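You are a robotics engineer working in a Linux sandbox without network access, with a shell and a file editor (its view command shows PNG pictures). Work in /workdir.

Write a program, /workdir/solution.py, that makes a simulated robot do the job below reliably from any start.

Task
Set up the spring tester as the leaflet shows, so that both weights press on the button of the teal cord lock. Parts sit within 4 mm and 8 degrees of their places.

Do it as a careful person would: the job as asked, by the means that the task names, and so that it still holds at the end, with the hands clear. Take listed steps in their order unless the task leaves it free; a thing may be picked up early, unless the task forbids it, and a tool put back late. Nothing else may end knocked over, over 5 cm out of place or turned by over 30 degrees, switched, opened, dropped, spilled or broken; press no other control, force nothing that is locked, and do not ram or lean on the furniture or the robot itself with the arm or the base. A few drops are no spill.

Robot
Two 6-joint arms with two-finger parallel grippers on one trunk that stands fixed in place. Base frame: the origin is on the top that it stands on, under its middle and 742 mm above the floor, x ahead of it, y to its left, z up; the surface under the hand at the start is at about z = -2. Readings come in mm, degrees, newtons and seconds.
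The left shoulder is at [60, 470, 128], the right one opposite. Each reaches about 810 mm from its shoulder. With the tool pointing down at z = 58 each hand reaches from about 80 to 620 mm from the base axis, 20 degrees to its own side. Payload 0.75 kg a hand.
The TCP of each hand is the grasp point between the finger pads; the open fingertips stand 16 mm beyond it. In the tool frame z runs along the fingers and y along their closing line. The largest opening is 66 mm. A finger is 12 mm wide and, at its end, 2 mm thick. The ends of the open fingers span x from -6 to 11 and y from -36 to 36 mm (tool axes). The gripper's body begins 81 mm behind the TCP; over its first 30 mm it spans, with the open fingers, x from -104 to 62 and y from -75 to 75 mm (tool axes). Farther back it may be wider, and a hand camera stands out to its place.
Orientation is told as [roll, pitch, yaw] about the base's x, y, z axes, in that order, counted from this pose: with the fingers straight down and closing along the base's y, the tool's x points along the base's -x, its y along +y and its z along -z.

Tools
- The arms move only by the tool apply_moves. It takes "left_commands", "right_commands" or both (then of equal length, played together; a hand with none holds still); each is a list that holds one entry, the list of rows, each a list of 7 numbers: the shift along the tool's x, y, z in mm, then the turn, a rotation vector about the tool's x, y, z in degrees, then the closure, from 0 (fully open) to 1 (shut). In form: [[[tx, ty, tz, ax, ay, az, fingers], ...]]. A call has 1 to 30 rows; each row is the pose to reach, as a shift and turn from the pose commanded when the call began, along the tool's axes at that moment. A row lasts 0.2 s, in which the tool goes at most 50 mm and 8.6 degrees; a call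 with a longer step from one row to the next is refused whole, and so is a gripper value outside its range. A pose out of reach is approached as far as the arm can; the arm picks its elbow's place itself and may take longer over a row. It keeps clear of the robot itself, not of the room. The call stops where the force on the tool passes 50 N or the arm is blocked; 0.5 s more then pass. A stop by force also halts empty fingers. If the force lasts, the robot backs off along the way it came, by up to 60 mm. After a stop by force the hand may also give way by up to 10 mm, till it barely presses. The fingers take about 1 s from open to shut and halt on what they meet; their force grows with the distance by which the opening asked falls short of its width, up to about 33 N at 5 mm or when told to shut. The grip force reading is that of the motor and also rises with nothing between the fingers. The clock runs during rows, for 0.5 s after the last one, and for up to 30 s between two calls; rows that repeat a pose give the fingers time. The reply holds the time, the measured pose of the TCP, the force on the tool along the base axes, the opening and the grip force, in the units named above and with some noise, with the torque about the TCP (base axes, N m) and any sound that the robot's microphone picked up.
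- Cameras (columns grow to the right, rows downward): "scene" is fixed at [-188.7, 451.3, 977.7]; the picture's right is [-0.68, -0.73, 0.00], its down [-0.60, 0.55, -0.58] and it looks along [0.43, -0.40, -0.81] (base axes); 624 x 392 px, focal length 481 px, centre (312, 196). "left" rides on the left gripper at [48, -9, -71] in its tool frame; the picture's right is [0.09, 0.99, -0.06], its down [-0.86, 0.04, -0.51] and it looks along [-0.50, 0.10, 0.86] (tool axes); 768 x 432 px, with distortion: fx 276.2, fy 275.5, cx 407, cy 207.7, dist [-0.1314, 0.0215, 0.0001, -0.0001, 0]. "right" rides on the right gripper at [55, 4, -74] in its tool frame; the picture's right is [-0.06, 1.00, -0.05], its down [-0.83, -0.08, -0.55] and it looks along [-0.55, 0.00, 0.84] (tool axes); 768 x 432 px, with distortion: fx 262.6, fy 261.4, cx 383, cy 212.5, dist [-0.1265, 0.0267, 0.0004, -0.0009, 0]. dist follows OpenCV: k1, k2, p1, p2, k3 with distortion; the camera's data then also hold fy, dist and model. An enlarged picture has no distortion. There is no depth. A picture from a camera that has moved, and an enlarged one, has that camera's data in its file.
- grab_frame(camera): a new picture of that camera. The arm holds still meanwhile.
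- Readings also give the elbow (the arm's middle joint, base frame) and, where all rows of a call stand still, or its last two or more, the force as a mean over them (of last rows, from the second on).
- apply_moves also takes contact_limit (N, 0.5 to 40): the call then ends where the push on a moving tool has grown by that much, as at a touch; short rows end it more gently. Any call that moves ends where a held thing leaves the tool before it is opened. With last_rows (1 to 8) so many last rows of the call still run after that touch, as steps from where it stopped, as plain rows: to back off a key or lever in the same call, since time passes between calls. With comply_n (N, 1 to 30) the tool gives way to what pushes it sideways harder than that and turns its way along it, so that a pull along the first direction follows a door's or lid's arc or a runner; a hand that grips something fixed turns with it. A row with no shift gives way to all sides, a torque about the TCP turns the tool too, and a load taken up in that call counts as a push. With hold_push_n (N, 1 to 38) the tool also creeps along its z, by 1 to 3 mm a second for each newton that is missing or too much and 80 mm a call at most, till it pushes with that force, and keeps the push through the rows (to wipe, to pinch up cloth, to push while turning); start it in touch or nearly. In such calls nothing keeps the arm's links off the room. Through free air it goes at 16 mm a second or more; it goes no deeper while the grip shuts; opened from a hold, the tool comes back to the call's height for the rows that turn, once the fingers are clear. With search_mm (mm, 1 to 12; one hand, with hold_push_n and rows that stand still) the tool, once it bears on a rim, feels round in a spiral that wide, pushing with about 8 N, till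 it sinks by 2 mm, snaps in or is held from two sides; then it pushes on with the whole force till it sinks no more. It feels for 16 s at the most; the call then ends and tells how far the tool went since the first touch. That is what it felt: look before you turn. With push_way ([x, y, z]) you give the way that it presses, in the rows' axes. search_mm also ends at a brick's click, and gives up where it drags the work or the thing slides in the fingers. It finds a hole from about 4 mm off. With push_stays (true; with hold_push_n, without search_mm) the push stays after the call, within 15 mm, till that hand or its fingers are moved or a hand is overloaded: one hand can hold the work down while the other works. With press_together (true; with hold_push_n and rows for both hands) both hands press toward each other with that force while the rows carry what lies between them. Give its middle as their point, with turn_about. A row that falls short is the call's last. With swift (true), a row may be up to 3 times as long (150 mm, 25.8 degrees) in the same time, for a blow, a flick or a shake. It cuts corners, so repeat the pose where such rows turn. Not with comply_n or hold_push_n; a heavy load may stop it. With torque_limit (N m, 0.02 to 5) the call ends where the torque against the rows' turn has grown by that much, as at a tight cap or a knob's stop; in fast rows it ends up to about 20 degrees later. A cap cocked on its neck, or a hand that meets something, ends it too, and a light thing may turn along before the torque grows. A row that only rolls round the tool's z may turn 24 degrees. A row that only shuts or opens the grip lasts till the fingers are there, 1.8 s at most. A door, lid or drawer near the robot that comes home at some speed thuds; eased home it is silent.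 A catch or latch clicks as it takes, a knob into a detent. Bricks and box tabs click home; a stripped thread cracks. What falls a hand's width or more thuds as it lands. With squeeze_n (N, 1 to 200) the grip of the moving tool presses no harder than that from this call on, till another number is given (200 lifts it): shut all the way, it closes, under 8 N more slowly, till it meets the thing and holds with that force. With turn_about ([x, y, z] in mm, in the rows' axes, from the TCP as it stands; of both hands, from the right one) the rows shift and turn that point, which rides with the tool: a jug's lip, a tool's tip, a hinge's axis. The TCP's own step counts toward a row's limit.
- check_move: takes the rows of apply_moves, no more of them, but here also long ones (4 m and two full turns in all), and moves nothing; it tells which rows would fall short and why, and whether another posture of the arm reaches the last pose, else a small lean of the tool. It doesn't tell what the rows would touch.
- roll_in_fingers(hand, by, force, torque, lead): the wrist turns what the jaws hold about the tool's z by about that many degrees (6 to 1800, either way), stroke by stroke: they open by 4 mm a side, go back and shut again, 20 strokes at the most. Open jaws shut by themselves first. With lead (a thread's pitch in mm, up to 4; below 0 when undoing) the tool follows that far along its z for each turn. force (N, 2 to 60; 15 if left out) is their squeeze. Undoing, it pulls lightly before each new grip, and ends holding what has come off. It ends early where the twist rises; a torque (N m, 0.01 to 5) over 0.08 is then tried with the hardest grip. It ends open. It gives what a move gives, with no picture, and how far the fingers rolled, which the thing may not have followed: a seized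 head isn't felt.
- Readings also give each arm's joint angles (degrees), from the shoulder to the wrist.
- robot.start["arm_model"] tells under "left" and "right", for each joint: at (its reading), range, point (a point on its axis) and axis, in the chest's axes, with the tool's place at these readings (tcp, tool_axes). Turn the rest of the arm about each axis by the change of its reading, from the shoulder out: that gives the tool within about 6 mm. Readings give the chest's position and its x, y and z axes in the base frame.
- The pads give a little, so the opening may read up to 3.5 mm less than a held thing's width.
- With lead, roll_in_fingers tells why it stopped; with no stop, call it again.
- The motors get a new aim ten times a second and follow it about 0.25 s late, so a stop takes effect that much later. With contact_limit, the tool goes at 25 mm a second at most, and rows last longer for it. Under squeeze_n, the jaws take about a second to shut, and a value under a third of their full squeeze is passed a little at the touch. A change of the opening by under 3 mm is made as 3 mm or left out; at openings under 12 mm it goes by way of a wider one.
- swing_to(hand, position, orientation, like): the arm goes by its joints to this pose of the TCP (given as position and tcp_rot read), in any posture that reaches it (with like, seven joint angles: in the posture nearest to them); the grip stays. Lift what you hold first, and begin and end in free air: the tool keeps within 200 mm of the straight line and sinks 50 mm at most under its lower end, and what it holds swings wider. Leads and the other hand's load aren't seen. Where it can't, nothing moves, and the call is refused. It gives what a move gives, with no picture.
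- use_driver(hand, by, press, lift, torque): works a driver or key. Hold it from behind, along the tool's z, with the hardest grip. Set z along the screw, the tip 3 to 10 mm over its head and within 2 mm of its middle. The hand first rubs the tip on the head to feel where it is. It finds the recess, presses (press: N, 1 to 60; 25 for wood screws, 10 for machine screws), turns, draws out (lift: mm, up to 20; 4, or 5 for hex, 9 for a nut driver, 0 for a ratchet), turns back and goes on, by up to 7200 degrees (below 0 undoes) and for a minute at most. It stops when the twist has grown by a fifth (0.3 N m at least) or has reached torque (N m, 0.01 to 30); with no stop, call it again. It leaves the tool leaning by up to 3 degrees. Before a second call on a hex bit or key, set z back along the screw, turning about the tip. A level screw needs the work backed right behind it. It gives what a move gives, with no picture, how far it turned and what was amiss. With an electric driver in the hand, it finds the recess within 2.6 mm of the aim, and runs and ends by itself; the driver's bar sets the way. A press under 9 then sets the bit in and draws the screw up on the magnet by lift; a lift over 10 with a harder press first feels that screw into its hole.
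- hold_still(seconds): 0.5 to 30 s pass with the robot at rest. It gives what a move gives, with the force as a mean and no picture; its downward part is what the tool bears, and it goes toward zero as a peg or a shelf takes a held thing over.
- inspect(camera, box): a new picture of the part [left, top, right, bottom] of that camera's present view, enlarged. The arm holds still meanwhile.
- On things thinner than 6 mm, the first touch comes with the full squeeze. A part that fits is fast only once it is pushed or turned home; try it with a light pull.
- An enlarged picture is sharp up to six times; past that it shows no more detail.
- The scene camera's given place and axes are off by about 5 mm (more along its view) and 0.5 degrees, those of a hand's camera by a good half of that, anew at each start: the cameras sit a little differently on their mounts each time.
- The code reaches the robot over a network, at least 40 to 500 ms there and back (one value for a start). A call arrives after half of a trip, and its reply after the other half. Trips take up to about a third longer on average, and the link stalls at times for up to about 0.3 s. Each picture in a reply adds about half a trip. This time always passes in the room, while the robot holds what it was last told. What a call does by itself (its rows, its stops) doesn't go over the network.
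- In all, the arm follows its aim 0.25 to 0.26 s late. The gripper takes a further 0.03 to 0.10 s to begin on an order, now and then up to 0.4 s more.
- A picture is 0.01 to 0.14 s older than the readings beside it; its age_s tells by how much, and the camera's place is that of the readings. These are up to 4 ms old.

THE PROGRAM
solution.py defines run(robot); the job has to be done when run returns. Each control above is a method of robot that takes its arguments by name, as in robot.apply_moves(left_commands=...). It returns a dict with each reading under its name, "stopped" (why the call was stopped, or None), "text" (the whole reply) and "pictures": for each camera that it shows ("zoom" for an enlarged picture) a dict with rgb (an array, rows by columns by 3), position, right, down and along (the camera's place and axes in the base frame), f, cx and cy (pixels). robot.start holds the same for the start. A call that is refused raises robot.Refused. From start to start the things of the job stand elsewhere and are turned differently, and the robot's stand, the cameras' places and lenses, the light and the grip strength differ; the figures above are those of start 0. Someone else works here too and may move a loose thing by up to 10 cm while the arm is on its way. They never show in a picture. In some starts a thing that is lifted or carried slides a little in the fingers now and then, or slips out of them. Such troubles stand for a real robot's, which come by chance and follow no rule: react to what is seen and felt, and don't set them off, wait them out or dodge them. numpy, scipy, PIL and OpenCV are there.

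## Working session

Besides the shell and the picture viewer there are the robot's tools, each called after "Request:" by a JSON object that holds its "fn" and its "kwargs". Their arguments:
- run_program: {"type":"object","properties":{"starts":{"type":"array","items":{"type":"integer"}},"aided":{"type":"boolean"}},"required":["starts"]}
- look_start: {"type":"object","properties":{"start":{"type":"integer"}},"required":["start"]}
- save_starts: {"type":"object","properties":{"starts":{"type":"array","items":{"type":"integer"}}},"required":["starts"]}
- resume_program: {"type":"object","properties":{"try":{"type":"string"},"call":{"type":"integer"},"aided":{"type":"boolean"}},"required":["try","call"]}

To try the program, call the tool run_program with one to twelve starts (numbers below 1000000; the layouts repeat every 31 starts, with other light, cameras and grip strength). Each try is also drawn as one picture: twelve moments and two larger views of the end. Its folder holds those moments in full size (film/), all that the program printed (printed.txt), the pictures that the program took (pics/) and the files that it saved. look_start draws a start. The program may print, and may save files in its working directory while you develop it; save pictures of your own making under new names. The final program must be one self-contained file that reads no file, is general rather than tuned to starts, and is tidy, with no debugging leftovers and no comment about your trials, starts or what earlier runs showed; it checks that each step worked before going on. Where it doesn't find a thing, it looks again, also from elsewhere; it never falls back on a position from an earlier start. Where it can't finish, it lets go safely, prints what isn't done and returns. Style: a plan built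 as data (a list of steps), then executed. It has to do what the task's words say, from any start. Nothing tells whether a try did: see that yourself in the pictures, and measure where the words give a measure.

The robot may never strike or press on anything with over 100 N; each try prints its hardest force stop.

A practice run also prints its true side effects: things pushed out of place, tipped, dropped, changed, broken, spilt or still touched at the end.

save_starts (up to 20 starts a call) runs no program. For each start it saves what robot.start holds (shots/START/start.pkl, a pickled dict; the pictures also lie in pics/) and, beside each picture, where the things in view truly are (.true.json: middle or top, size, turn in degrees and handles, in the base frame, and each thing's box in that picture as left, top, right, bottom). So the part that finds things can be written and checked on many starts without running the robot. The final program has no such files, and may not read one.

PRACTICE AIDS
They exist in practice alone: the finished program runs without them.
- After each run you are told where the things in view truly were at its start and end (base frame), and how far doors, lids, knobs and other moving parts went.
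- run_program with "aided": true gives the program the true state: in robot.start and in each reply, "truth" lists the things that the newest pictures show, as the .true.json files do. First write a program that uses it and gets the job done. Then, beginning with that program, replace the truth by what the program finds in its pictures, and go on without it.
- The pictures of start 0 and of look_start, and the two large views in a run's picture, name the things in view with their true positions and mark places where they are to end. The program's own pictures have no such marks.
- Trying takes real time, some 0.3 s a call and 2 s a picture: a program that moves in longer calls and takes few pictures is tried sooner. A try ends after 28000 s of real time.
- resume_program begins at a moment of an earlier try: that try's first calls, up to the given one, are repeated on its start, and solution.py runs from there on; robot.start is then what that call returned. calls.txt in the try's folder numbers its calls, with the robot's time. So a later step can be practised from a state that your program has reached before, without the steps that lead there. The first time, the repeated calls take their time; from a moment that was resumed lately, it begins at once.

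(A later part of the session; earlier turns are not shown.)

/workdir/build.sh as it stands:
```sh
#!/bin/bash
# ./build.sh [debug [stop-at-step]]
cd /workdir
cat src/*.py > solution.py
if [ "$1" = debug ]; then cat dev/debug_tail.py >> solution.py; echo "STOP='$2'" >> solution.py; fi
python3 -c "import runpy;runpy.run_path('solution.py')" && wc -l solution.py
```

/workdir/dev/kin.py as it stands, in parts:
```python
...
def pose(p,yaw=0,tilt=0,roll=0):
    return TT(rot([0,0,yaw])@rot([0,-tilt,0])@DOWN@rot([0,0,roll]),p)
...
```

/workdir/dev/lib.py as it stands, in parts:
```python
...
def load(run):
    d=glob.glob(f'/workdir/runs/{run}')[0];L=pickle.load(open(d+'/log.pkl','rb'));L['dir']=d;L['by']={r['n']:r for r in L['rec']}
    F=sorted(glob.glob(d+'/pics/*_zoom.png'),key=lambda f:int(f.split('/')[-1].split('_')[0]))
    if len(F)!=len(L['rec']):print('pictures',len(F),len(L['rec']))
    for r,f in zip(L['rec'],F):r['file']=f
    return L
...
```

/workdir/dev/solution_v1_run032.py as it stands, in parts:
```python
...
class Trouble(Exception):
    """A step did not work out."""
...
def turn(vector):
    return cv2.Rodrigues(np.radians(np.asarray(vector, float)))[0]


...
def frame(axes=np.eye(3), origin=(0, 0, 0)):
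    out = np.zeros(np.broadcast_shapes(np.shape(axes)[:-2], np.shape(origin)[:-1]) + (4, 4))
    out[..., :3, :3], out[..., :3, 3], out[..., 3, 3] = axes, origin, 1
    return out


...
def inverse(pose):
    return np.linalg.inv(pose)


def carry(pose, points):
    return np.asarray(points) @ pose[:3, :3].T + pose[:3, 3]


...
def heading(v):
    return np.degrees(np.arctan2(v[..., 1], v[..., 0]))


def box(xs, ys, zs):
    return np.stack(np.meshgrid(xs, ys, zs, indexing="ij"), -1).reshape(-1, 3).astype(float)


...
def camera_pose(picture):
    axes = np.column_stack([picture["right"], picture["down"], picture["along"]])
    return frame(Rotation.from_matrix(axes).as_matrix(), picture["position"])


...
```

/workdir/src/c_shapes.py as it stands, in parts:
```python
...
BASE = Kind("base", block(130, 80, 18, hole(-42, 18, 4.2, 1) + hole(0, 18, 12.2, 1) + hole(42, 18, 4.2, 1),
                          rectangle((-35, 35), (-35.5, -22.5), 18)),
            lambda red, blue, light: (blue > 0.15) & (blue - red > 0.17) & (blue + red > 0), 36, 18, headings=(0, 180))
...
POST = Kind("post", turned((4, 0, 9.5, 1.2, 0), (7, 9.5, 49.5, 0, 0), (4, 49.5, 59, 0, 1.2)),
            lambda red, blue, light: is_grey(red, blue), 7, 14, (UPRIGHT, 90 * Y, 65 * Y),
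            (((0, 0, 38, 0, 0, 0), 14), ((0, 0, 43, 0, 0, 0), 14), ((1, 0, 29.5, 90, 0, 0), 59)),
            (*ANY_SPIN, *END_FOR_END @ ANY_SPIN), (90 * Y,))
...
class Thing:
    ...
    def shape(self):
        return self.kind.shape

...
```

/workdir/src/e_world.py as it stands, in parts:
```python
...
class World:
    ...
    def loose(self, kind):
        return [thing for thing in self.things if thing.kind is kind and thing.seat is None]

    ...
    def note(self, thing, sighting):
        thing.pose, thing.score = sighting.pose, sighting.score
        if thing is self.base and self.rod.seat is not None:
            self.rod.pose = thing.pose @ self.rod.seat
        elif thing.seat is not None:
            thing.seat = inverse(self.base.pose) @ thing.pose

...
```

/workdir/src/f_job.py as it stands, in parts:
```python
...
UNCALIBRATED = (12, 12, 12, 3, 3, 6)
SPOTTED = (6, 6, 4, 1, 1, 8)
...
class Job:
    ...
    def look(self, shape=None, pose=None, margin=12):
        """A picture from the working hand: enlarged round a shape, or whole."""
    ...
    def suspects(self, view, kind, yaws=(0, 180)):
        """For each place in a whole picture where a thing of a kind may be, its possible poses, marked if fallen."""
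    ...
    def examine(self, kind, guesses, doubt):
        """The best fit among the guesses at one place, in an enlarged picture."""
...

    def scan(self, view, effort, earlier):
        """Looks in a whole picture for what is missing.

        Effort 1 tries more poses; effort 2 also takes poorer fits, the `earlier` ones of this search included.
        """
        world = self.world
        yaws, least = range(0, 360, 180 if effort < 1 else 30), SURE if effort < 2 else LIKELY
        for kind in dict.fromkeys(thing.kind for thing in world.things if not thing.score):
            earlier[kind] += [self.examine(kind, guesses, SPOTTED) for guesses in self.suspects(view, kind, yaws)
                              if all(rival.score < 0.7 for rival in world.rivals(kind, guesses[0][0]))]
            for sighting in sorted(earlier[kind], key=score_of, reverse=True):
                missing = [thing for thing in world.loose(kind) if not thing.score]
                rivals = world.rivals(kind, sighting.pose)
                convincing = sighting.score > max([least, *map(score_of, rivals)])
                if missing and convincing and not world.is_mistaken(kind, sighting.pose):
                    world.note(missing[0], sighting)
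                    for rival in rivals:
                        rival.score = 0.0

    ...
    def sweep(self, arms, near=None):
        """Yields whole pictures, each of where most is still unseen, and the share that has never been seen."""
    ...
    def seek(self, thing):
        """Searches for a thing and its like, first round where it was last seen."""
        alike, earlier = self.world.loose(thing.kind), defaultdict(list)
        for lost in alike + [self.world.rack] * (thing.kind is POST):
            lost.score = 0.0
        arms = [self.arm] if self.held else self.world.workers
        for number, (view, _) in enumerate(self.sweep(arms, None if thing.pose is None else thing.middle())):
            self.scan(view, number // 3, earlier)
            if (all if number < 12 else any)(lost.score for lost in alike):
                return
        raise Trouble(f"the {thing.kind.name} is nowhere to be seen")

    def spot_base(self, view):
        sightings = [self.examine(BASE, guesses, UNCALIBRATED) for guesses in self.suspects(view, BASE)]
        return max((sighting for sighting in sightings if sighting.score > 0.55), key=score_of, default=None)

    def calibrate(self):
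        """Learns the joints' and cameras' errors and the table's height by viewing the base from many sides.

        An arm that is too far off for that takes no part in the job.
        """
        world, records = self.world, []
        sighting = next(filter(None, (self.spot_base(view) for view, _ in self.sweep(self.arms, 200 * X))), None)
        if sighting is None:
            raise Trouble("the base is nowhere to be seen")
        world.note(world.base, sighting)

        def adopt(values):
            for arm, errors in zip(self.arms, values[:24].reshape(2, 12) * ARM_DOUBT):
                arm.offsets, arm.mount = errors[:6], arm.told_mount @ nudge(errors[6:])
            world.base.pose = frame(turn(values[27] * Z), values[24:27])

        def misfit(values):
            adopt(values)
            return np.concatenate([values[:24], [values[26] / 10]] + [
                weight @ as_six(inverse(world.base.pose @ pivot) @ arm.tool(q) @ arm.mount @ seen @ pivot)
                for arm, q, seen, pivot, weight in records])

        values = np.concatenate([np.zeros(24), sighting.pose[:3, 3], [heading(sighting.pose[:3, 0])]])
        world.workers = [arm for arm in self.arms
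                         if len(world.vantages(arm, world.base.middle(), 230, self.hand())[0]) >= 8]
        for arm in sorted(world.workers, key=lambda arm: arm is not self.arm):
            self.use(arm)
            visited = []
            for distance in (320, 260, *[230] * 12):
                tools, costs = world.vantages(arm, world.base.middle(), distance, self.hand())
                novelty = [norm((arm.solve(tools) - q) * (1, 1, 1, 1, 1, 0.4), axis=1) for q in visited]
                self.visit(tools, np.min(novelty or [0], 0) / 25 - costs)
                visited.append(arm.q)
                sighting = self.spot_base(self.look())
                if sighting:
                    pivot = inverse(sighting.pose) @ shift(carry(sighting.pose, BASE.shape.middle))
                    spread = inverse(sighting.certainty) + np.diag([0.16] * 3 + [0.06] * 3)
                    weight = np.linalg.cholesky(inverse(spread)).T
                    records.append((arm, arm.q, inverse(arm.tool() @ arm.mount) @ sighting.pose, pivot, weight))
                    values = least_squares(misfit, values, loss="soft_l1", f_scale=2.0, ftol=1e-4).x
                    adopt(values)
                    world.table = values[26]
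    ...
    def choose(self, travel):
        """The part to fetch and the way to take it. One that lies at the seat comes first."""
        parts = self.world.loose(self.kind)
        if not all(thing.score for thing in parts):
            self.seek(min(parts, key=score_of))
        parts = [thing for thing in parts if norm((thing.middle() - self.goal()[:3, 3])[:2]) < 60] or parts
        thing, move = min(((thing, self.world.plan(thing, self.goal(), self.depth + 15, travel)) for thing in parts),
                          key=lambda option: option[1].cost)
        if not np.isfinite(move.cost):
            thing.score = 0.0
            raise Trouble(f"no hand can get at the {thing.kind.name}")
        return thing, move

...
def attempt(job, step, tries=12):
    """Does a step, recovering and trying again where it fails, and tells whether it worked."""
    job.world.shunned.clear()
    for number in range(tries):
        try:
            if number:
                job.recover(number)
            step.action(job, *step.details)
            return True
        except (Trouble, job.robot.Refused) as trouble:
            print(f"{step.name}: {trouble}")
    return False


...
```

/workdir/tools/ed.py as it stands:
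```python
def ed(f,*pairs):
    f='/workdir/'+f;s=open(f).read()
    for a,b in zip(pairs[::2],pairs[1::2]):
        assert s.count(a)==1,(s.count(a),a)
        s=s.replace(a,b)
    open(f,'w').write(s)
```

View /workdir/v/a.png

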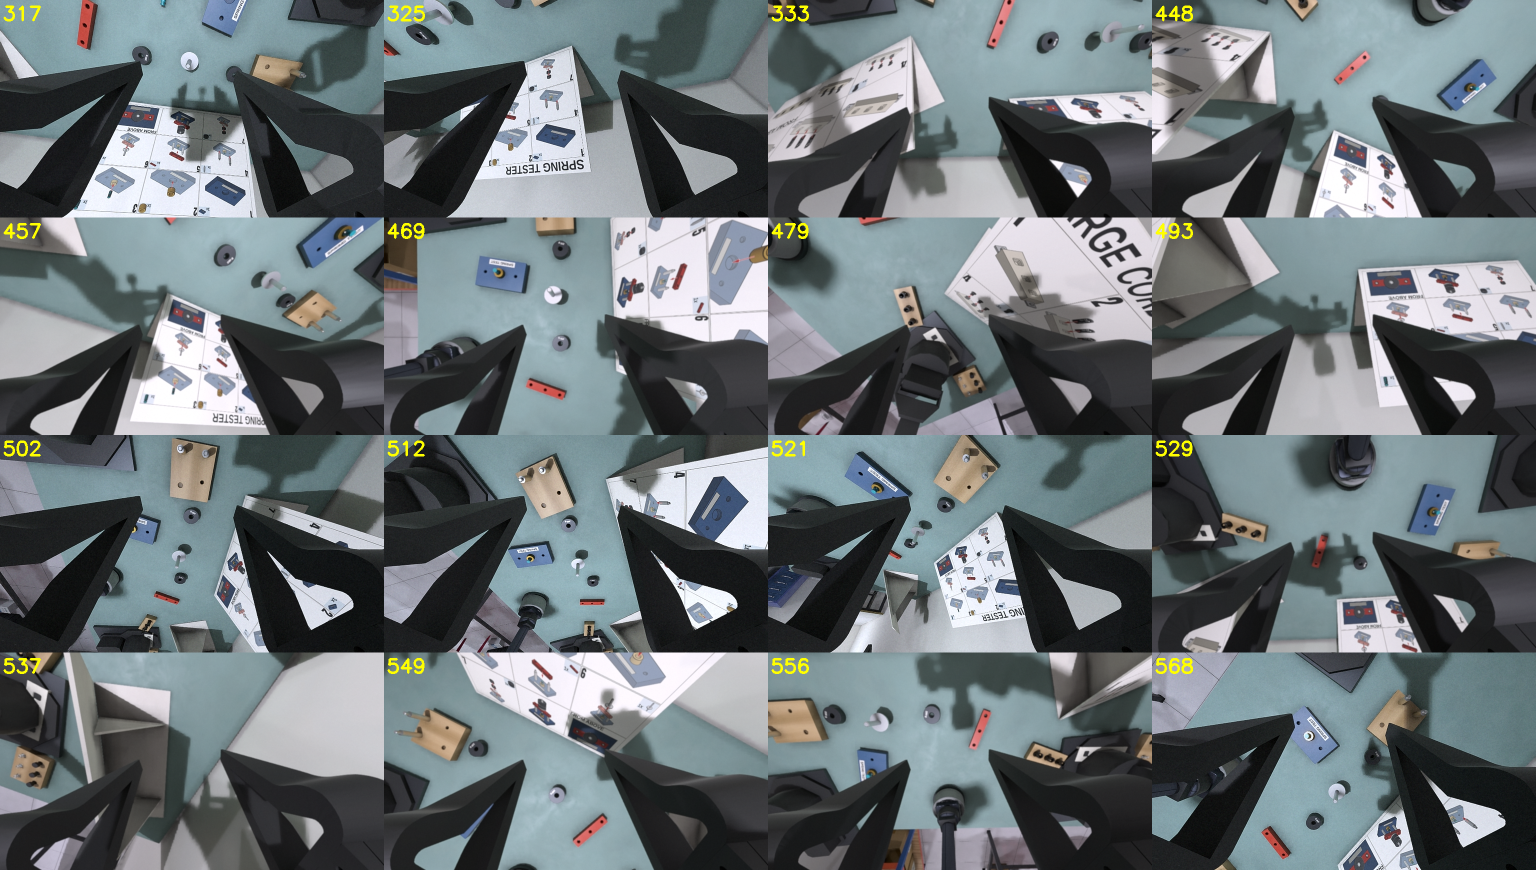

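```bash
cd /workdir && cat > /tmp/c.py <<'E'
exec(open('/workdir/dev/lib.py').read())
d='/workdir/runs/054_start2122/pics/'
def col(n,x,y,r=4):
    im=np.array(Image.open(f'{d}{n}_zoom.png').convert('RGB'),float)[y-r:y+r+1,x-r:x+r+1].reshape(-1,3)
    l=np.log(np.median(im,0)+6);return np.array([l[0]-l[1],l[2]-l[1],l[1]])
for n,pts in {502:dict(table=(300,60),rack=(385,75),leaf=(500,160),rod=(357,238)),512:dict(table=(420,100),rack=(335,100),rod=(388,257)),549:dict(table=(200,250),rack=(120,170),rod=(345,278)),469:dict(table=(280,220),rack=(340,10),rod=(335,162),base=(205,115),bridge=(305,336))}.items():
    t=col(n,*pts['table']);print(n,'table',t,{k:col(n,*p,2)-t for k,p in pts.items() if k!='table'})
G=[]
for f in sorted(glob.glob('/workdir/runs/0[3-5]*/log.pkl')):
    L=pickle.load(open(f,'rb'))
    for s in('left','right'):
        R=[r for r in L['rec'] if r['side']==s and r.get('greens')]
        if R:G.append((int(f.split('start')[1].split('/')[0]),s=='left',*np.median(R[-1]['greens'],0)))
G=np.array(list({(g[0],g[1]):g for g in G}.values()));print(len(G));print(np.percentile(G[:,2:],[0,2,10,50,90,98,100],axis=0));print(G[np.argsort(G[:,2])[:8]]);print(G[np.argsort(G[:,2]-G[:,3])[:8]])
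E
python3 /tmp/c.py; ls dev
```

```text
502 table [-0.18  0.04  5.04] {'rack': array([ 0.28, -0.2 , -0.03]), 'leaf': array([ 0.05,  0.01, -1.54]), 'rod': array([0.14, 0.04, 0.28])}
512 table [-0.18  0.04  5.1 ] {'rack': array([ 0.29, -0.15,  0.08]), 'rod': array([ 0.08,  0.01, -0.43])}
549 table [-0.13  0.01  5.02] {'rack': array([ 0.31, -0.25,  0.07]), 'rod': array([0.12, 0.1 , 0.09])}
469 table [-0.11  0.02  4.86] {'rack': array([ 0.28, -0.24,  0.23]), 'rod': array([0.13, 0.04, 0.64]), 'base': array([-0.11,  0.28, -0.05]), 'bridge': array([ 0.91, -0.09, -0.29])}
120
[[-0.26 -0.3   4.9 ]
 [-0.25 -0.28  5.06]
 [-0.23 -0.24  5.13]
 [-0.15 -0.16  5.3 ]
 [-0.08 -0.06  5.44]
 [-0.05 -0.03  5.5 ]
 [-0.04 -0.01  5.51]]
[[2049.      0.     -0.26   -0.06    5.51]
 [2049.      1.     -0.26   -0.08    5.49]
 [ 141.      0.     -0.25   -0.14    5.22]
 [1017.      1.     -0.24   -0.17    5.24]
 [  25.      1.     -0.24   -0.17    5.39]
 [2091.      0.     -0.24   -0.19    5.12]
 [2091.      1.     -0.24   -0.19    5.2 ]
 [ 136.      0.     -0.24   -0.19    5.45]]
[[2049.      0.     -0.26   -0.06    5.51]
 [1048.      1.     -0.21   -0.03    5.22]
 [2049.      1.     -0.26   -0.08    5.49]
 [ 132.      1.     -0.18   -0.01    5.13]
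 [ 127.      0.     -0.22   -0.07    5.25]
 [  56.      0.     -0.22   -0.07    5.39]
 [ 130.      0.     -0.18   -0.04    5.5 ]
 [  56.      1.     -0.24   -0.09    5.34]]
debug_tail.py
exp_tail.py
fit0.py
joints.py
kin.py
leaf.py
leaflets.pkl
leafpics.py
lib.py
lose_tail.py
obs.pkl
refit.py
resume_tail.py
showfit.py
solution_v1_run032.py
solution_v2.py
solution_v3.py
solution_v4.py
survey.pkl
t1.py
t10.py
t11.py
t12.py
t13.py
t14.py
t15.py
t16.py
t17.py
t18.py
t19.py
t2.py
t20.py
t2029.py
t2038.py
t2038b.py
t2038c.py
t21.py
t22.py
t23.py
t24.py
t3.py
t4.py
t5.py
t6.py
t7.py
t8.py
t9.py
tband.py
tcover.py
tenv.py
tgap.py
tleaf.py
tlook.py
tprog.py
track.py
tsight.py
tsight2.py
tsurvey.py
tsurvey2.py
tune.py
wides.py
```

```bash
cd /workdir && cat > /tmp/e2.py <<'E'
exec(open('/workdir/tools/ed.py').read())
ed('src/f_job.py',
'''            self.seek(min(parts, key=score_of))
''','''            self.seek(min(parts, key=score_of))
        parts = list(filter(score_of, parts))
''')
E
python3 /tmp/e2.py; ./build.sh debug "bridge"
```

```text
1590 solution.py
```

Request:
{"fn": "run_program", "kwargs": {"starts": [2122], "aided": true}}

```text
start 2122: the program ran to its end; ended at 2480 s after 833 calls; force stops 0; side effects: none; picture: runs/055_start2122/film.png
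truly, at the start (base frame, mm): tester base middle [142.0, 212.0, -1.0], turned 163.0 degrees; brass nest middle [58.0, 273.0, -2.0], turned 68.0 degrees; cord lock middle [154.0, 67.0, -5.0], turned 168.0 degrees; tester post middle [288.0, 412.0, 32.0], turned 129.0 degrees; tester post middle [337.0, 408.0, 32.0], turned 7.0 degrees; guide bridge middle [223.0, -118.0, -3.0], turned 154.0 degrees; push rod middle [281.0, 131.0, 36.0], turned 142.0 degrees; ring weight middle [312.0, 258.0, -1.0], turned 161.0 degrees; ring weight middle [281.0, 4.0, -1.0], turned 163.0 degrees; leaflet middle [375.0, -515.0, 123.0], turned -73.0 degrees; tester rack middle [309.0, 368.0, 1.0], turned -94.0 degrees; large lock barrel middle [136.0, -278.0, 16.0], turned -92.0 degrees; barrel rack middle [119.0, -312.0, -1.0], turned -117.0 degrees
truly, at the end (base frame, mm): tester base middle [142.0, 212.0, -1.0], turned 163.0 degrees; brass nest middle [142.0, 212.0, 10.0], turned 95.0 degrees; cord lock middle [142.0, 212.0, 18.0], turned -2.0 degrees; tester post middle [182.0, 200.0, 28.0], turned 57.0 degrees; tester post middle [102.0, 224.0, 28.0], turned 40.0 degrees; guide bridge middle [223.0, -118.0, -3.0], turned 154.0 degrees; push rod middle [281.0, 131.0, 36.0], turned 142.0 degrees; ring weight middle [312.0, 258.0, -1.0], turned 161.0 degrees; ring weight middle [281.0, 4.0, -1.0], turned 163.0 degrees; teal lock button middle [142.0, 212.0, 30.0], slid to -0.0 (shut 0.0, open 4.0); tester rack middle [309.0, 368.0, 1.0], turned -94.0 degrees; leaflet middle [375.0, -515.0, 123.0], turned -73.0 degrees; large lock barrel middle [136.0, -278.0, 16.0], turned -92.0 degrees; barrel rack middle [119.0, -312.0, -1.0], turned -117.0 degrees; leaflet middle [538.0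, 110.0, 123.0], turned -95.0 degrees
truly, parts that move: teal lock button slides from 0 (shut) to 4 (open) mm: -0 at the start, -0 to -0 on the way, -0 at the end
first post into the base: the post is nowhere to be seen
```

```bash
cd /workdir && ./build.sh; f=runs/055_start2122/debug.txt; grep -E "STEP|CAL|LEAF|SEEK|TROUBLE" $f | cut -c1-170; grep -E "examine [0-9]+ rack" $f | cut -c1-130 | head -30; grep -E "examine [0-9]+ post" $f | sort -k4 -n -r | head -24 | cut -c1-130
```

```text
1493 solution.py
STEP raise both hands call 0 t 0.0 cpu 0
STEP measure the arms against the base call 4 t 7.1 cpu 0
  CAL left [ 1.5  -0.25  0.39 -2.94  0.27  0.76] [ 2.57  2.7   4.77  0.01 -0.08 -0.07]
  CAL right [-0.01 -0.03  0.19  0.44 -0.38 -0.03] [ 0.88  1.42 -7.07 -0.06  0.06  0.02]
  CAL base [142.46 210.47 -10.72   0.     0.   163.7 ]
STEP find the parts call 85 t 198.1 cpu 22
  LEAFLETS [array([444., 117., -11.,   0.,   0.,  -4.]), array([ 285., -549.,  -11.,    0.,    0.,   16.])]
STEP nest into the base's pocket call 287 t 866.2 cpu 455
  SEEK nest
STEP cord lock into the nest, button up call 341 t 981.8 cpu 470
STEP first post into the base call 405 t 1132.4 cpu 513
  SEEK post
  SEEK post
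  TROUBLE 737 the post is nowhere to be seen
  SEEK post
STEP second post into the base call 802 t 2427.0 cpu 1333
STEP bridge onto the posts call 833 t 2478.6 cpu 1337
   examine 109 rack 0.36 at [293.8 357.5  -2.7] z[ 0.01 -0.01  1.  ] err [-15.2 -10.5  -3.7]
   examine 126 rack 0.23 at [305.8 338.2  -0.2] z[-0.01 -0.01  1.  ] err [ -3.2 -29.8  -1.2]
   examine 134 rack 0.67 at [  93.9 -634.1    1. ] z[0.01 0.   1.  ] err [ -215.1 -1002.1     0. ]
   examine 135 rack 0.52 at [  99.8 -311.7    2.9] z[ 0.02 -0.    1.  ] err [-209.2 -679.7    1.9]
   examine 419 rack 0.39 at [305.1 322.4  11.5] z[0. 0. 1.] err [ -3.9 -45.6  10.5]
   examine 430 rack 0.2 at [306.1 337.6  -0.1] z[-0.01  0.    1.  ] err [ -2.9 -30.4  -1.1]
   examine 440 rack 0.66 at [  92.3 -637.    -1.5] z[0.01 0.01 1.  ] err [ -216.7 -1005.     -2.5]
   examine 441 rack 0.51 at [  99.4 -311.8    2.8] z[ 0.03 -0.    1.  ] err [-209.6 -679.8    1.8]
   examine 540 rack 0.4 at [305.4 322.4  10.8] z[0. 0. 1.] err [ -3.6 -45.6   9.8]
   examine 551 rack 0.27 at [306.3 337.5   0.9] z[-0.02 -0.    1.  ] err [ -2.7 -30.5  -0.1]
   examine 561 rack 0.67 at [  93.7 -634.6    0.8] z[0.01 0.01 1.  ] err [ -215.3 -1002.6    -0.2]
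   examine 562 rack 0.52 at [  99.3 -311.4    0.5] z[ 0.03 -0.    1.  ] err [-209.7 -679.4   -0.5]
   examine 742 rack 0.47 at [301.9 359.2  -4.5] z[ 0. -0.  1.] err [-7.1 -8.8 -5.5]
   examine 750 rack 0.9 at [308.5 369.7   0.7] z[ 0.   -0.01  1.  ] err [-0.5  1.7 -0.3]
   examine 467 post 0.69 at [285.7 412.3  32.2] z[0. 0. 1.] err [-2.3  0.3  0.2]
   examine 761 post 0.65 at [285.9 412.6  32.5] z[ 0. -0.  1.] err [-2.1  0.6  0.5]
   examine 760 post 0.61 at [335.7 409.3  32.1] z[ 0.   -0.01  1.  ] err [-1.3  1.3  0.1]
   examine 143 post 0.47 at [ 139.3 -283.4   17.9] z[0.02 0.06 1.  ] err [-148.7 -695.4  -14.1]
   examine 447 post 0.46 at [ 142.4 -284.2   27.1] z[0.04 0.07 1.  ] err [-145.6 -696.2   -4.9]
   examine 230 post 0.45 at [ 136.8 -278.9   19.6] z[-0.01  0.03  1.  ] err [-151.2 -690.9  -12.4]
   examine 206 post 0.41 at [453.9 -71.3   9.6] z[ 0.82 -0.06  0.56] err [ 116.9 -479.3  -22.4]
   examine 519 post 0.39 at [455.3 -74.4   7.5] z[ 0.82 -0.06  0.57] err [ 118.3 -482.4  -24.5]
   examine 200 post 0.38 at [164.9 237.2   6.9] z[ 0.96 -0.28  0.01] err [-123.1 -174.8  -25.1]
   examine 511 post 0.37 at [165.1 237.    6.8] z[ 0.96 -0.27  0.02] err [-122.9 -175.   -25.2]
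   examine 505 post 0.37 at [458.1 -43.7   2.7] z[ 0.87 -0.05  0.49] err [ 121.1 -451.7  -29.3]
   examine 636 post 0.36 at [165.3 237.4   7.4] z[-0.96  0.27 -0.02] err [-122.7 -174.6  -24.6]
   examine 237 post 0.36 at [458.9  48.    8.3] z[0.77 0.04 0.63] err [ 121.9 -360.   -23.7]
   examine 586 post 0.35 at [463.1 308.4  -4.1] z[ 0.1   0.99 -0.11] err [126.1 -99.6 -36.1]
   examine 725 post 0.34 at [438.7 128.9   9.6] z[ 0.86 -0.35  0.38] err [ 101.7 -279.1  -22.4]
   examine 719 post 0.34 at [451.2 -12.1  -2.2] z[-0.21 -0.96  0.2 ] err [ 114.2 -420.1  -34.2]
   examine 711 post 0.34 at [474.4 284.6  -5.8] z[-0.99  0.07  0.09] err [ 137.4 -123.4  -37.8]
   examine 465 post 0.34 at [463.4 308.5  -4.7] z[-0.1  -0.99  0.11] err [126.4 -99.5 -36.7]
   examine 286 post 0.34 at [124.3 255.   37. ] z[-0.22 -0.77  0.59] err [-163.7 -157.     5. ]
   examine 596 post 0.33 at [469.4 233.1   0.2] z[-0.99  0.07 -0.12] err [ 132.4 -174.9  -31.8]
   examine 520 post 0.33 at [164.8 234.1   6.2] z[ 0.95 -0.29 -0.05] err [-123.2 -177.9  -25.8]
   examine 475 post 0.33 at [469.6 232.4  -1.4] z[ 0.99 -0.07  0.12] err [ 132.6 -175.6  -33.4]
   examine 156 post 0.33 at [463.5 308.1  -5.4] z[-0.1  -0.99  0.11] err [126.5 -99.9 -37.4]
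   examine 736 post 0.32 at [161.9 221.2  14.1] z[ 0.95 -0.32  0.02] err [-126.1 -190.8  -17.9]
```

```bash
cd /workdir && cat > /tmp/e3.py <<'E'
exec(open('/workdir/tools/ed.py').read())
ed('src/f_job.py',
'''    def spot_base(self, view):
        sightings = [self.examine(BASE, guesses, UNCALIBRATED) for guesses in self.suspects(view, BASE)]
        return max((sighting for sighting in sightings if sighting.score > 0.55), key=score_of, default=None)

''','',
'''    def scan(self, view, effort, earlier):
''','''    def spot(self, view, thing, doubt):
        """Notes and returns the best sighting of a thing in a whole picture, if there is a convincing one."""
        sightings = [self.examine(thing.kind, guesses, doubt) for guesses in self.suspects(view, thing.kind)]
        best = max((sighting for sighting in sightings if sighting.score > 0.55), key=score_of, default=None)
        if best:
            self.world.note(thing, best)
        return best

    def scan(self, view, effort, earlier):
''',
'''        for kind in dict.fromkeys(thing.kind for thing in world.things if not thing.score):
''','''        if world.rack.score and not all(map(score_of, world.loose(POST))):  # it may be another rack, or have been moved
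            self.spot(view, world.rack, SPOTTED)
        for kind in dict.fromkeys(thing.kind for thing in world.things if not thing.score):
''',
'''        for lost in alike + [self.world.rack] * (thing.kind is POST):
''','''        for lost in alike:
''',
'''        sighting = next(filter(None, (self.spot_base(view) for view, _ in self.sweep(self.arms, 200 * X))), None)
        if sighting is None:
            raise Trouble("the base is nowhere to be seen")
        world.note(world.base, sighting)
''','''        if not any(self.spot(view, world.base, UNCALIBRATED) for view, _ in self.sweep(self.arms, 200 * X)):
            raise Trouble("the base is nowhere to be seen")
''',
'''np.zeros(24), sighting.pose[:3, 3], [heading(sighting.pose[:3, 0])]])''','''np.zeros(24), world.base.pose[:3, 3], [heading(world.base.pose[:3, 0])]])''',
'''self.spot_base(self.look())''','''self.spot(self.look(), world.base, UNCALIBRATED)''')
E
python3 /tmp/e3.py; awk 'length>120' src/*.py; f=runs/055_start2122/debug.txt; grep -E "examine [0-9]+ nest" $f | cut -c1-130 | head -30; grep -A14 "STEP nest" $f | cut -c1-170; grep -E "examine [0-9]+ (weight|push|cord|bridge)" $f | cut -c1-130 | head -30
```

```text
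   examine 100 nest 0.76 at [ 55.6 270.9  -2.8] z[0. 0. 1.] err [-2.4 -2.1 -0.8]
   examine 296 nest 0.35 at [149.5 206.6  16.3] z[-0.01  0.    1.  ] err [ 133.5 -134.4   18.3]
   examine 297 nest 0.39 at [149.6 206.5  16.8] z[-0.01  0.    1.  ] err [ 133.6 -134.5   18.8]
   examine 303 nest 0.44 at [151.8 212.6  14.6] z[-0. -0.  1.] err [ 135.8 -128.4   16.6]
   examine 304 nest 0.4 at [152.5 212.7  15.8] z[-0.01 -0.    1.  ] err [ 136.5 -128.3   17.8]
   examine 305 nest 0.77 at [ 14.4 338.9  -2.3] z[-0. -0.  1.] err [-1.6 -2.1 -0.3]
STEP nest into the base's pocket call 287 t 866.2 cpu 455
  plan nest left 1.9 lean -7.0 [-93. -85. 132.   3.  50.   1.] None 0.4 s
  go 289 left [ 55. 266.  41.] [-93. -90. 130.   3.  57.   1.] off [0.1 0.4 0.7]
   sight 291 nest False 0.04 [ 4.69  1.6  -0.6   0.04  0.    0.07] at [ 60.1 271.5  -7.2] z[0. 0. 1.] err [ 44.1 -69.5  -5.2]
  SEEK nest
  go 293 left [201. 155. 265.] [-62. -78.  71.  -6. 101. 117.] off [ 0.4 -0.3 -0.7]
   examine 296 nest 0.35 at [149.5 206.6  16.3] z[-0.01  0.    1.  ] err [ 133.5 -134.4   18.3]
   examine 297 nest 0.39 at [149.6 206.5  16.8] z[-0.01  0.    1.  ] err [ 133.6 -134.5   18.8]
   examine 298 post 0.21 at [167.2 231.5  21.9] z[ 0.88 -0.31  0.36] err [-120.8 -180.5  -10.1]
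   examine 299 post 0.12 at [141.6 243.8   8.8] z[ 0.95 -0.3  -0.09] err [-146.4 -168.2  -23.2]
  go 300 left [276. 255. 265.] [-42. -84.  78.  -4. 103. 138.] off [-0.1 -0.3 -1.2]
   examine 303 nest 0.44 at [151.8 212.6  14.6] z[-0. -0.  1.] err [ 135.8 -128.4   16.6]
   examine 304 nest 0.4 at [152.5 212.7  15.8] z[-0.01 -0.    1.  ] err [ 136.5 -128.3   17.8]
   examine 305 nest 0.77 at [ 14.4 338.9  -2.3] z[-0. -0.  1.] err [-1.6 -2.1 -0.3]
   examine 306 post 0.09 at [142.4 235.4  19.6] z[ 0.52 -0.72  0.45] err [-145.6 -176.6  -12.4]
   examine 90 bridge 0.71 at [ 223.1 -120.1   -3.7] z[ 0. -0.  1.] err [ 0.1 -2.1 -0.7]
   examine 91 bridge 0.71 at [ 223.1 -120.1   -3.6] z[ 0. -0.  1.] err [ 0.1 -2.1 -0.6]
   examine 92 bridge 0.27 at [472.4  -4.   -1. ] z[ 0.01 -0.02  1.  ] err [249.4 114.    2. ]
   examine 93 bridge 0.29 at [474.3  -3.2  -3.8] z[-0. -0.  1.] err [251.3 114.8  -0.8]
   examine 94 weight 0.15 at [468.   -2.4  12.9] z[ 1.   -0.09  0.01] err [187.   -6.4  13.9]
   examine 95 weight 0.19 at [157.3 367.2  11. ] z[-1.   -0.01  0.  ] err [-154.7  109.2   12. ]
   examine 96 push rod 0.26 at [ 565.  -512.    13.8] z[ 0.44  0.81 -0.38] err [ 284.  -643.   -22.2]
   examine 97 push rod 0.2 at [420.6 -77.6  22.2] z[ 0.88 -0.06  0.48] err [ 139.6 -208.6  -13.8]
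   examine 98 push rod 0.1 at [ 393.  -305.3   14.7] z[-0.9  -0.27 -0.35] err [ 112.  -436.3  -21.3]
   examine 99 push rod 0.17 at [435.8 133.5   8.6] z[ 0.26  0.9  -0.35] err [154.8   2.5 -27.4]
   examine 105 cord lock 0.59 at [152.   66.4  -7.7] z[ 0.98 -0.22  0.01] err [-2.  -0.6 -2.7]
   examine 110 weight 0.7 at [310.2 257.8  -4.7] z[0.01 0.03 1.  ] err [-1.8 -0.2 -3.7]
   examine 111 weight 0.82 at [279.9   3.3  -4.3] z[0.   0.03 1.  ] err [-1.1 -0.7 -3.3]
   examine 112 weight 0.16 at [470.8  -3.8  -4.1] z[-0.01 -0.03  1.  ] err [189.8  -7.8  -3.1]
   examine 113 weight 0.4 at [297.  173.    9.2] z[ 1.   -0.08 -0.01] err [-15.  -85.   10.2]
   examine 114 push rod 0.8 at [279.2 129.8  33.9] z[0.01 0.01 1.  ] err [-1.8 -1.2 -2.1]
   examine 115 push rod 0.16 at [ 357.6 -298.2   11.2] z[-0.95 -0.3  -0.01] err [  76.6 -429.2  -24.8]
   examine 116 push rod 0.09 at [ 580.7 -429.6    9.7] z[-0.19 -0.98  0.04] err [ 299.7 -560.6  -26.3]
   examine 117 push rod 0.11 at [438.8  52.8  37.2] z[-0.02 -0.    1.  ] err [157.8 -78.2   1.2]
```

```bash
cd /workdir && cat > /tmp/e4.py <<'E'
exec(open('/workdir/tools/ed.py').read())
ed('src/f_job.py',
'''        except (Trouble, job.robot.Refused) as trouble:
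''','''        except Exception as trouble:  # whatever it is, the job must end with the part laid down and the hands clear
''')
E
python3 /tmp/e4.py; awk 'length>120' src/*.py; cat dev/tband.py; head -c 1500 dev/t24.py
```

```text
exec(open('/workdir/dev/lib.py').read())
rows=[]
for f in glob.glob('/workdir/shots/*/start.pkl'):
    s=pickle.load(open(f,'rb'))
    for side in('left','right'):
        a=Arm(Fake(s),side);t=carry(inverse(a.mount),PINCH);h,w=np.shape(a.lens['rgb'])[:2]
        rows.append((t[1]/t[2]-.1+.78*a.lens['cy']/a.lens['f'],a.lens['cy']/a.lens['f'],a.lens['cx']/a.lens['f'],t[1]/t[2],t[0]/t[2],w,h,int(f.split('/')[-2]),side=='left'))
r=np.array(sorted(rows));print(len(r));print(r[:14]);print(np.percentile(r,[0,5,10,25,50,75,100],axis=0))
exec(open('/workdir/dev/lib.py').read())
for run in sys.argv[1:]:
    L=load(run)
    def chain(j,t,goal,rise,name):
        w=j.world;out=[]
        for _ in range(5):
            m=w.plan(t,goal,rise,.002);out.append((m.arm.side[0],round(float(m.cost),1)))
            if m.goal is None or not np.isfinite(m.cost):break
            t.pose=m.goal
        print(run,name,out,flush=True)
    j=job_of(L);w=j.world;w.workers=j.arms;B=w.base.pose
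    t=w.loose(NEST)[0];t.pose=B@shift(28*Z)@frame(turn(180*Y));chain(j,t,B@shift(12*Z),21,'nest inverted in pocket')
    t.pose=B@NEST.lying(90*Y,30,(0,0,15));chain(j,t,B@shift(12*Z),21,'nest on side in pocket')
    t.pose=B@NEST.lying(25*Y,30,(3,0,12));chain(j,t,B@shift(12*Z),21,'nest tilted in pocket')
    w.attach(t,w.base,0,12)
    t=w.loose(LOCK)[0];t.pose=B@shift(43*Z)@frame(turn(180*Y));chain(j,t,B@shift(20*Z),23,'lock inverted in nest')
    t.pose=B@LOCK.lying(90*Y,90,(18,0,18));chain(j,t,B@shift(20*Z),23,'lock against nest')
```

Request:
{"fn": "save_starts", "kwargs": {"starts": [2122,3001,3002,3003,3004,3005,3006,3007,3008,3009,3010,3011,3012,3013,3014,3015,3016,3017,3018,3019]}}

```text
shots/2122: start.pkl, pics/000_scene.true.json, pics/000_right.true.json, pics/000_left.true.json
shots/3001: start.pkl, pics/000_scene.true.json, pics/000_right.true.json, pics/000_left.true.json
shots/3002: start.pkl, pics/000_scene.true.json, pics/000_right.true.json, pics/000_left.true.json
shots/3003: start.pkl, pics/000_scene.true.json, pics/000_right.true.json, pics/000_left.true.json
shots/3004: start.pkl, pics/000_scene.true.json, pics/000_right.true.json, pics/000_left.true.json
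shots/3005: start.pkl, pics/000_scene.true.json, pics/000_right.true.json, pics/000_left.true.json
shots/3006: start.pkl, pics/000_scene.true.json, pics/000_right.true.json, pics/000_left.true.json
shots/3007: start.pkl, pics/000_scene.true.json, pics/000_right.true.json, pics/000_left.true.json
shots/3008: start.pkl, pics/000_scene.true.json, pics/000_right.true.json, pics/000_left.true.json
shots/3009: start.pkl, pics/000_scene.true.json, pics/000_right.true.json, pics/000_left.true.json
shots/3010: start.pkl, pics/000_scene.true.json, pics/000_right.true.json, pics/000_left.true.json
shots/3011: start.pkl, pics/000_scene.true.json, pics/000_right.true.json, pics/000_left.true.json
shots/3012: start.pkl, pics/000_scene.true.json, pics/000_right.true.json, pics/000_left.true.json
shots/3013: start.pkl, pics/000_scene.true.json, pics/000_right.true.json, pics/000_left.true.json
shots/3014: start.pkl, pics/000_scene.true.json, pics/000_right.true.json, pics/000_left.true.json
shots/3015: start.pkl, pics/000_scene.true.json, pics/000_right.true.json, pics/000_left.true.json
shots/3016: start.pkl, pics/000_scene.true.json, pics/000_right.true.json, pics/000_left.true.json
shots/3017: start.pkl, pics/000_scene.true.json, pics/000_right.true.json, pics/000_left.true.json
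shots/3018: start.pkl, pics/000_scene.true.json, pics/000_right.true.json, pics/000_left.true.json
shots/3019: start.pkl, pics/000_scene.true.json, pics/000_right.true.json, pics/000_left.true.json
```

```bash
cd /workdir && cat > dev/tcol.py <<'E'
exec(open('/workdir/dev/lib.py').read())
out=[]
for d in sorted(glob.glob('/workdir/shots/*')):
    s=pickle.load(open(d+'/start.pkl','rb'));p=s['pictures']['scene'];im=np.array(p['rgb'],float);h,w=im.shape[:2]
    T=json.load(open(d+'/pics/000_scene.true.json'));T=T if isinstance(T,list) else T['things']
    def at(c):
        l=carry(inverse(camera_pose(p)),c);u=(l[:,:2]/l[:,2:]*p['f']+(p['cx'],p['cy'])).astype(int);u=u[(u>=0).all(1)&(u<(w,h)).all(1)]
        v=im[u[:,1],u[:,0]];v=np.log(v[(v.max(1)<250)&(v.mean(1)>90)]+6);return np.c_[v[:,0]-v[:,1],v[:,2]-v[:,1],v[:,1]]
    t=at(box(range(60,380,5),range(-300,300,5),[0]))
    for x in T:
        if x['name']=='leaflet' and x['centre'][1]>-300:
            a=box(np.linspace(.05,.95,40),np.linspace(-200,200,50),[0])
            c=at(carry(frame(turn((x['yaw']+90)*Z),x['centre']),np.c_[-96+136*a[:,0],a[:,1],-132+264*a[:,0]]))
            if len(c)>500 and len(t)>800:out.append((int(d.split('/')[-1]),*(np.median(c,0)-np.median(t,0)),*np.median(t,0)))
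o=np.array(out);print(len(o));print(np.percentile(o[:,1:],[0,2,10,50,90,98,100],axis=0))
for name,k in(('red',o[:,1]),('blue',o[:,2]),('r-b',o[:,1]-o[:,2]),('light',o[:,3])):
    i=np.argsort(k);print(name,[(int(o[j,0]),round(float(k[j]),2)) for j in [*i[:6],*i[-6:]]])
print(o[o[:,0]==2122])
E
python3 dev/tcol.py
```

```text
152
[[ 0.11 -0.01 -0.55 -0.27 -0.34  4.91]
 [ 0.13  0.   -0.4  -0.26 -0.27  4.98]
 [ 0.15  0.03 -0.01 -0.23 -0.22  5.03]
 [ 0.18  0.07  0.18 -0.15 -0.14  5.18]
 [ 0.22  0.12  0.29 -0.08 -0.06  5.37]
 [ 0.25  0.16  0.34 -0.05 -0.02  5.46]
 [ 0.26  0.2   0.43 -0.03  0.02  5.47]]
red [(1050, 0.11), (3001, 0.13), (1074, 0.13), (1046, 0.13), (1011, 0.14), (3005, 0.14), (1017, 0.24), (14, 0.24), (1110, 0.25), (25, 0.25), (1008, 0.25), (1053, 0.26)]
blue [(3017, -0.01), (1109, -0.01), (1009, 0.0), (30, 0.0), (1113, 0.01), (2, 0.01), (1016, 0.15), (32, 0.16), (27, 0.16), (11, 0.16), (3016, 0.18), (25, 0.2)]
r-b [(11, -0.0), (1011, 0.0), (3016, 0.02), (1016, 0.03), (1005, 0.03), (1047, 0.04), (1043, 0.18), (1001, 0.18), (3003, 0.18), (1109, 0.21), (1053, 0.21), (1113, 0.23)]
light [(1102, -0.55), (29, -0.45), (27, -0.4), (1057, -0.4), (23, -0.36), (3014, -0.27), (1048, 0.32), (3019, 0.33), (1096, 0.34), (1027, 0.35), (1034, 0.41), (1089, 0.43)]
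[]
```

```bash
cd /workdir; diff <(cat src/*.py) dev/solution_v4.py; for n in 1050 3001 1053 1008 3017 1109 1009 1113 3016 1011 1102 1089 1110 1057; do echo -n "$n: "; ls -d runs/*_start$n 2>/dev/null | tr '\n' ' '; echo; done
```

```text
1078,1085d1077
<     def spot(self, view, thing, doubt):
<         """Notes and returns the best sighting of a thing in a whole picture, if there is a convincing one."""
<         sightings = [self.examine(thing.kind, guesses, doubt) for guesses in self.suspects(view, thing.kind)]
<         best = max((sighting for sighting in sightings if sighting.score > 0.55), key=score_of, default=None)
<         if best:
<             self.world.note(thing, best)
<         return best
< 
1093,1094d1084
<         if world.rack.score and not all(map(score_of, world.loose(POST))):  # it may be another rack, or have been moved
<             self.spot(view, world.rack, SPOTTED)
1153c1143
<         for lost in alike:
---
>         for lost in alike + [self.world.rack] * (thing.kind is POST):
1161a1152,1155
>     def spot_base(self, view):
>         sightings = [self.examine(BASE, guesses, UNCALIBRATED) for guesses in self.suspects(view, BASE)]
>         return max((sighting for sighting in sightings if sighting.score > 0.55), key=score_of, default=None)
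> 
1168c1162,1163
<         if not any(self.spot(view, world.base, UNCALIBRATED) for view, _ in self.sweep(self.arms, 200 * X)):
---
>         sighting = next(filter(None, (self.spot_base(view) for view, _ in self.sweep(self.arms, 200 * X))), None)
>         if sighting is None:
1169a1165
>         world.note(world.base, sighting)
1182c1178
<         values = np.concatenate([np.zeros(24), world.base.pose[:3, 3], [heading(world.base.pose[:3, 0])]])
---
>         values = np.concatenate([np.zeros(24), sighting.pose[:3, 3], [heading(sighting.pose[:3, 0])]])
1193c1189
<                 sighting = self.spot(self.look(), world.base, UNCALIBRATED)
---
>                 sighting = self.spot_base(self.look())
1232d1227
<         parts = list(filter(score_of, parts))
1484c1479
<         except Exception as trouble:  # whatever it is, the job must end with the part laid down and the hands clear
---
>         except (Trouble, job.robot.Refused) as trouble:
1050: 
3001: 
1053: 
1008: 
3017: 
1109: 
1009: 
1113: 
3016: 
1011: 
1102: 
1089: 
1110: 
1057: 
```

```bash
cd /workdir && ./build.sh && cp solution.py dev/solution_v5.py && ./build.sh debug
```

```text
1497 solution.py
1594 solution.py
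```

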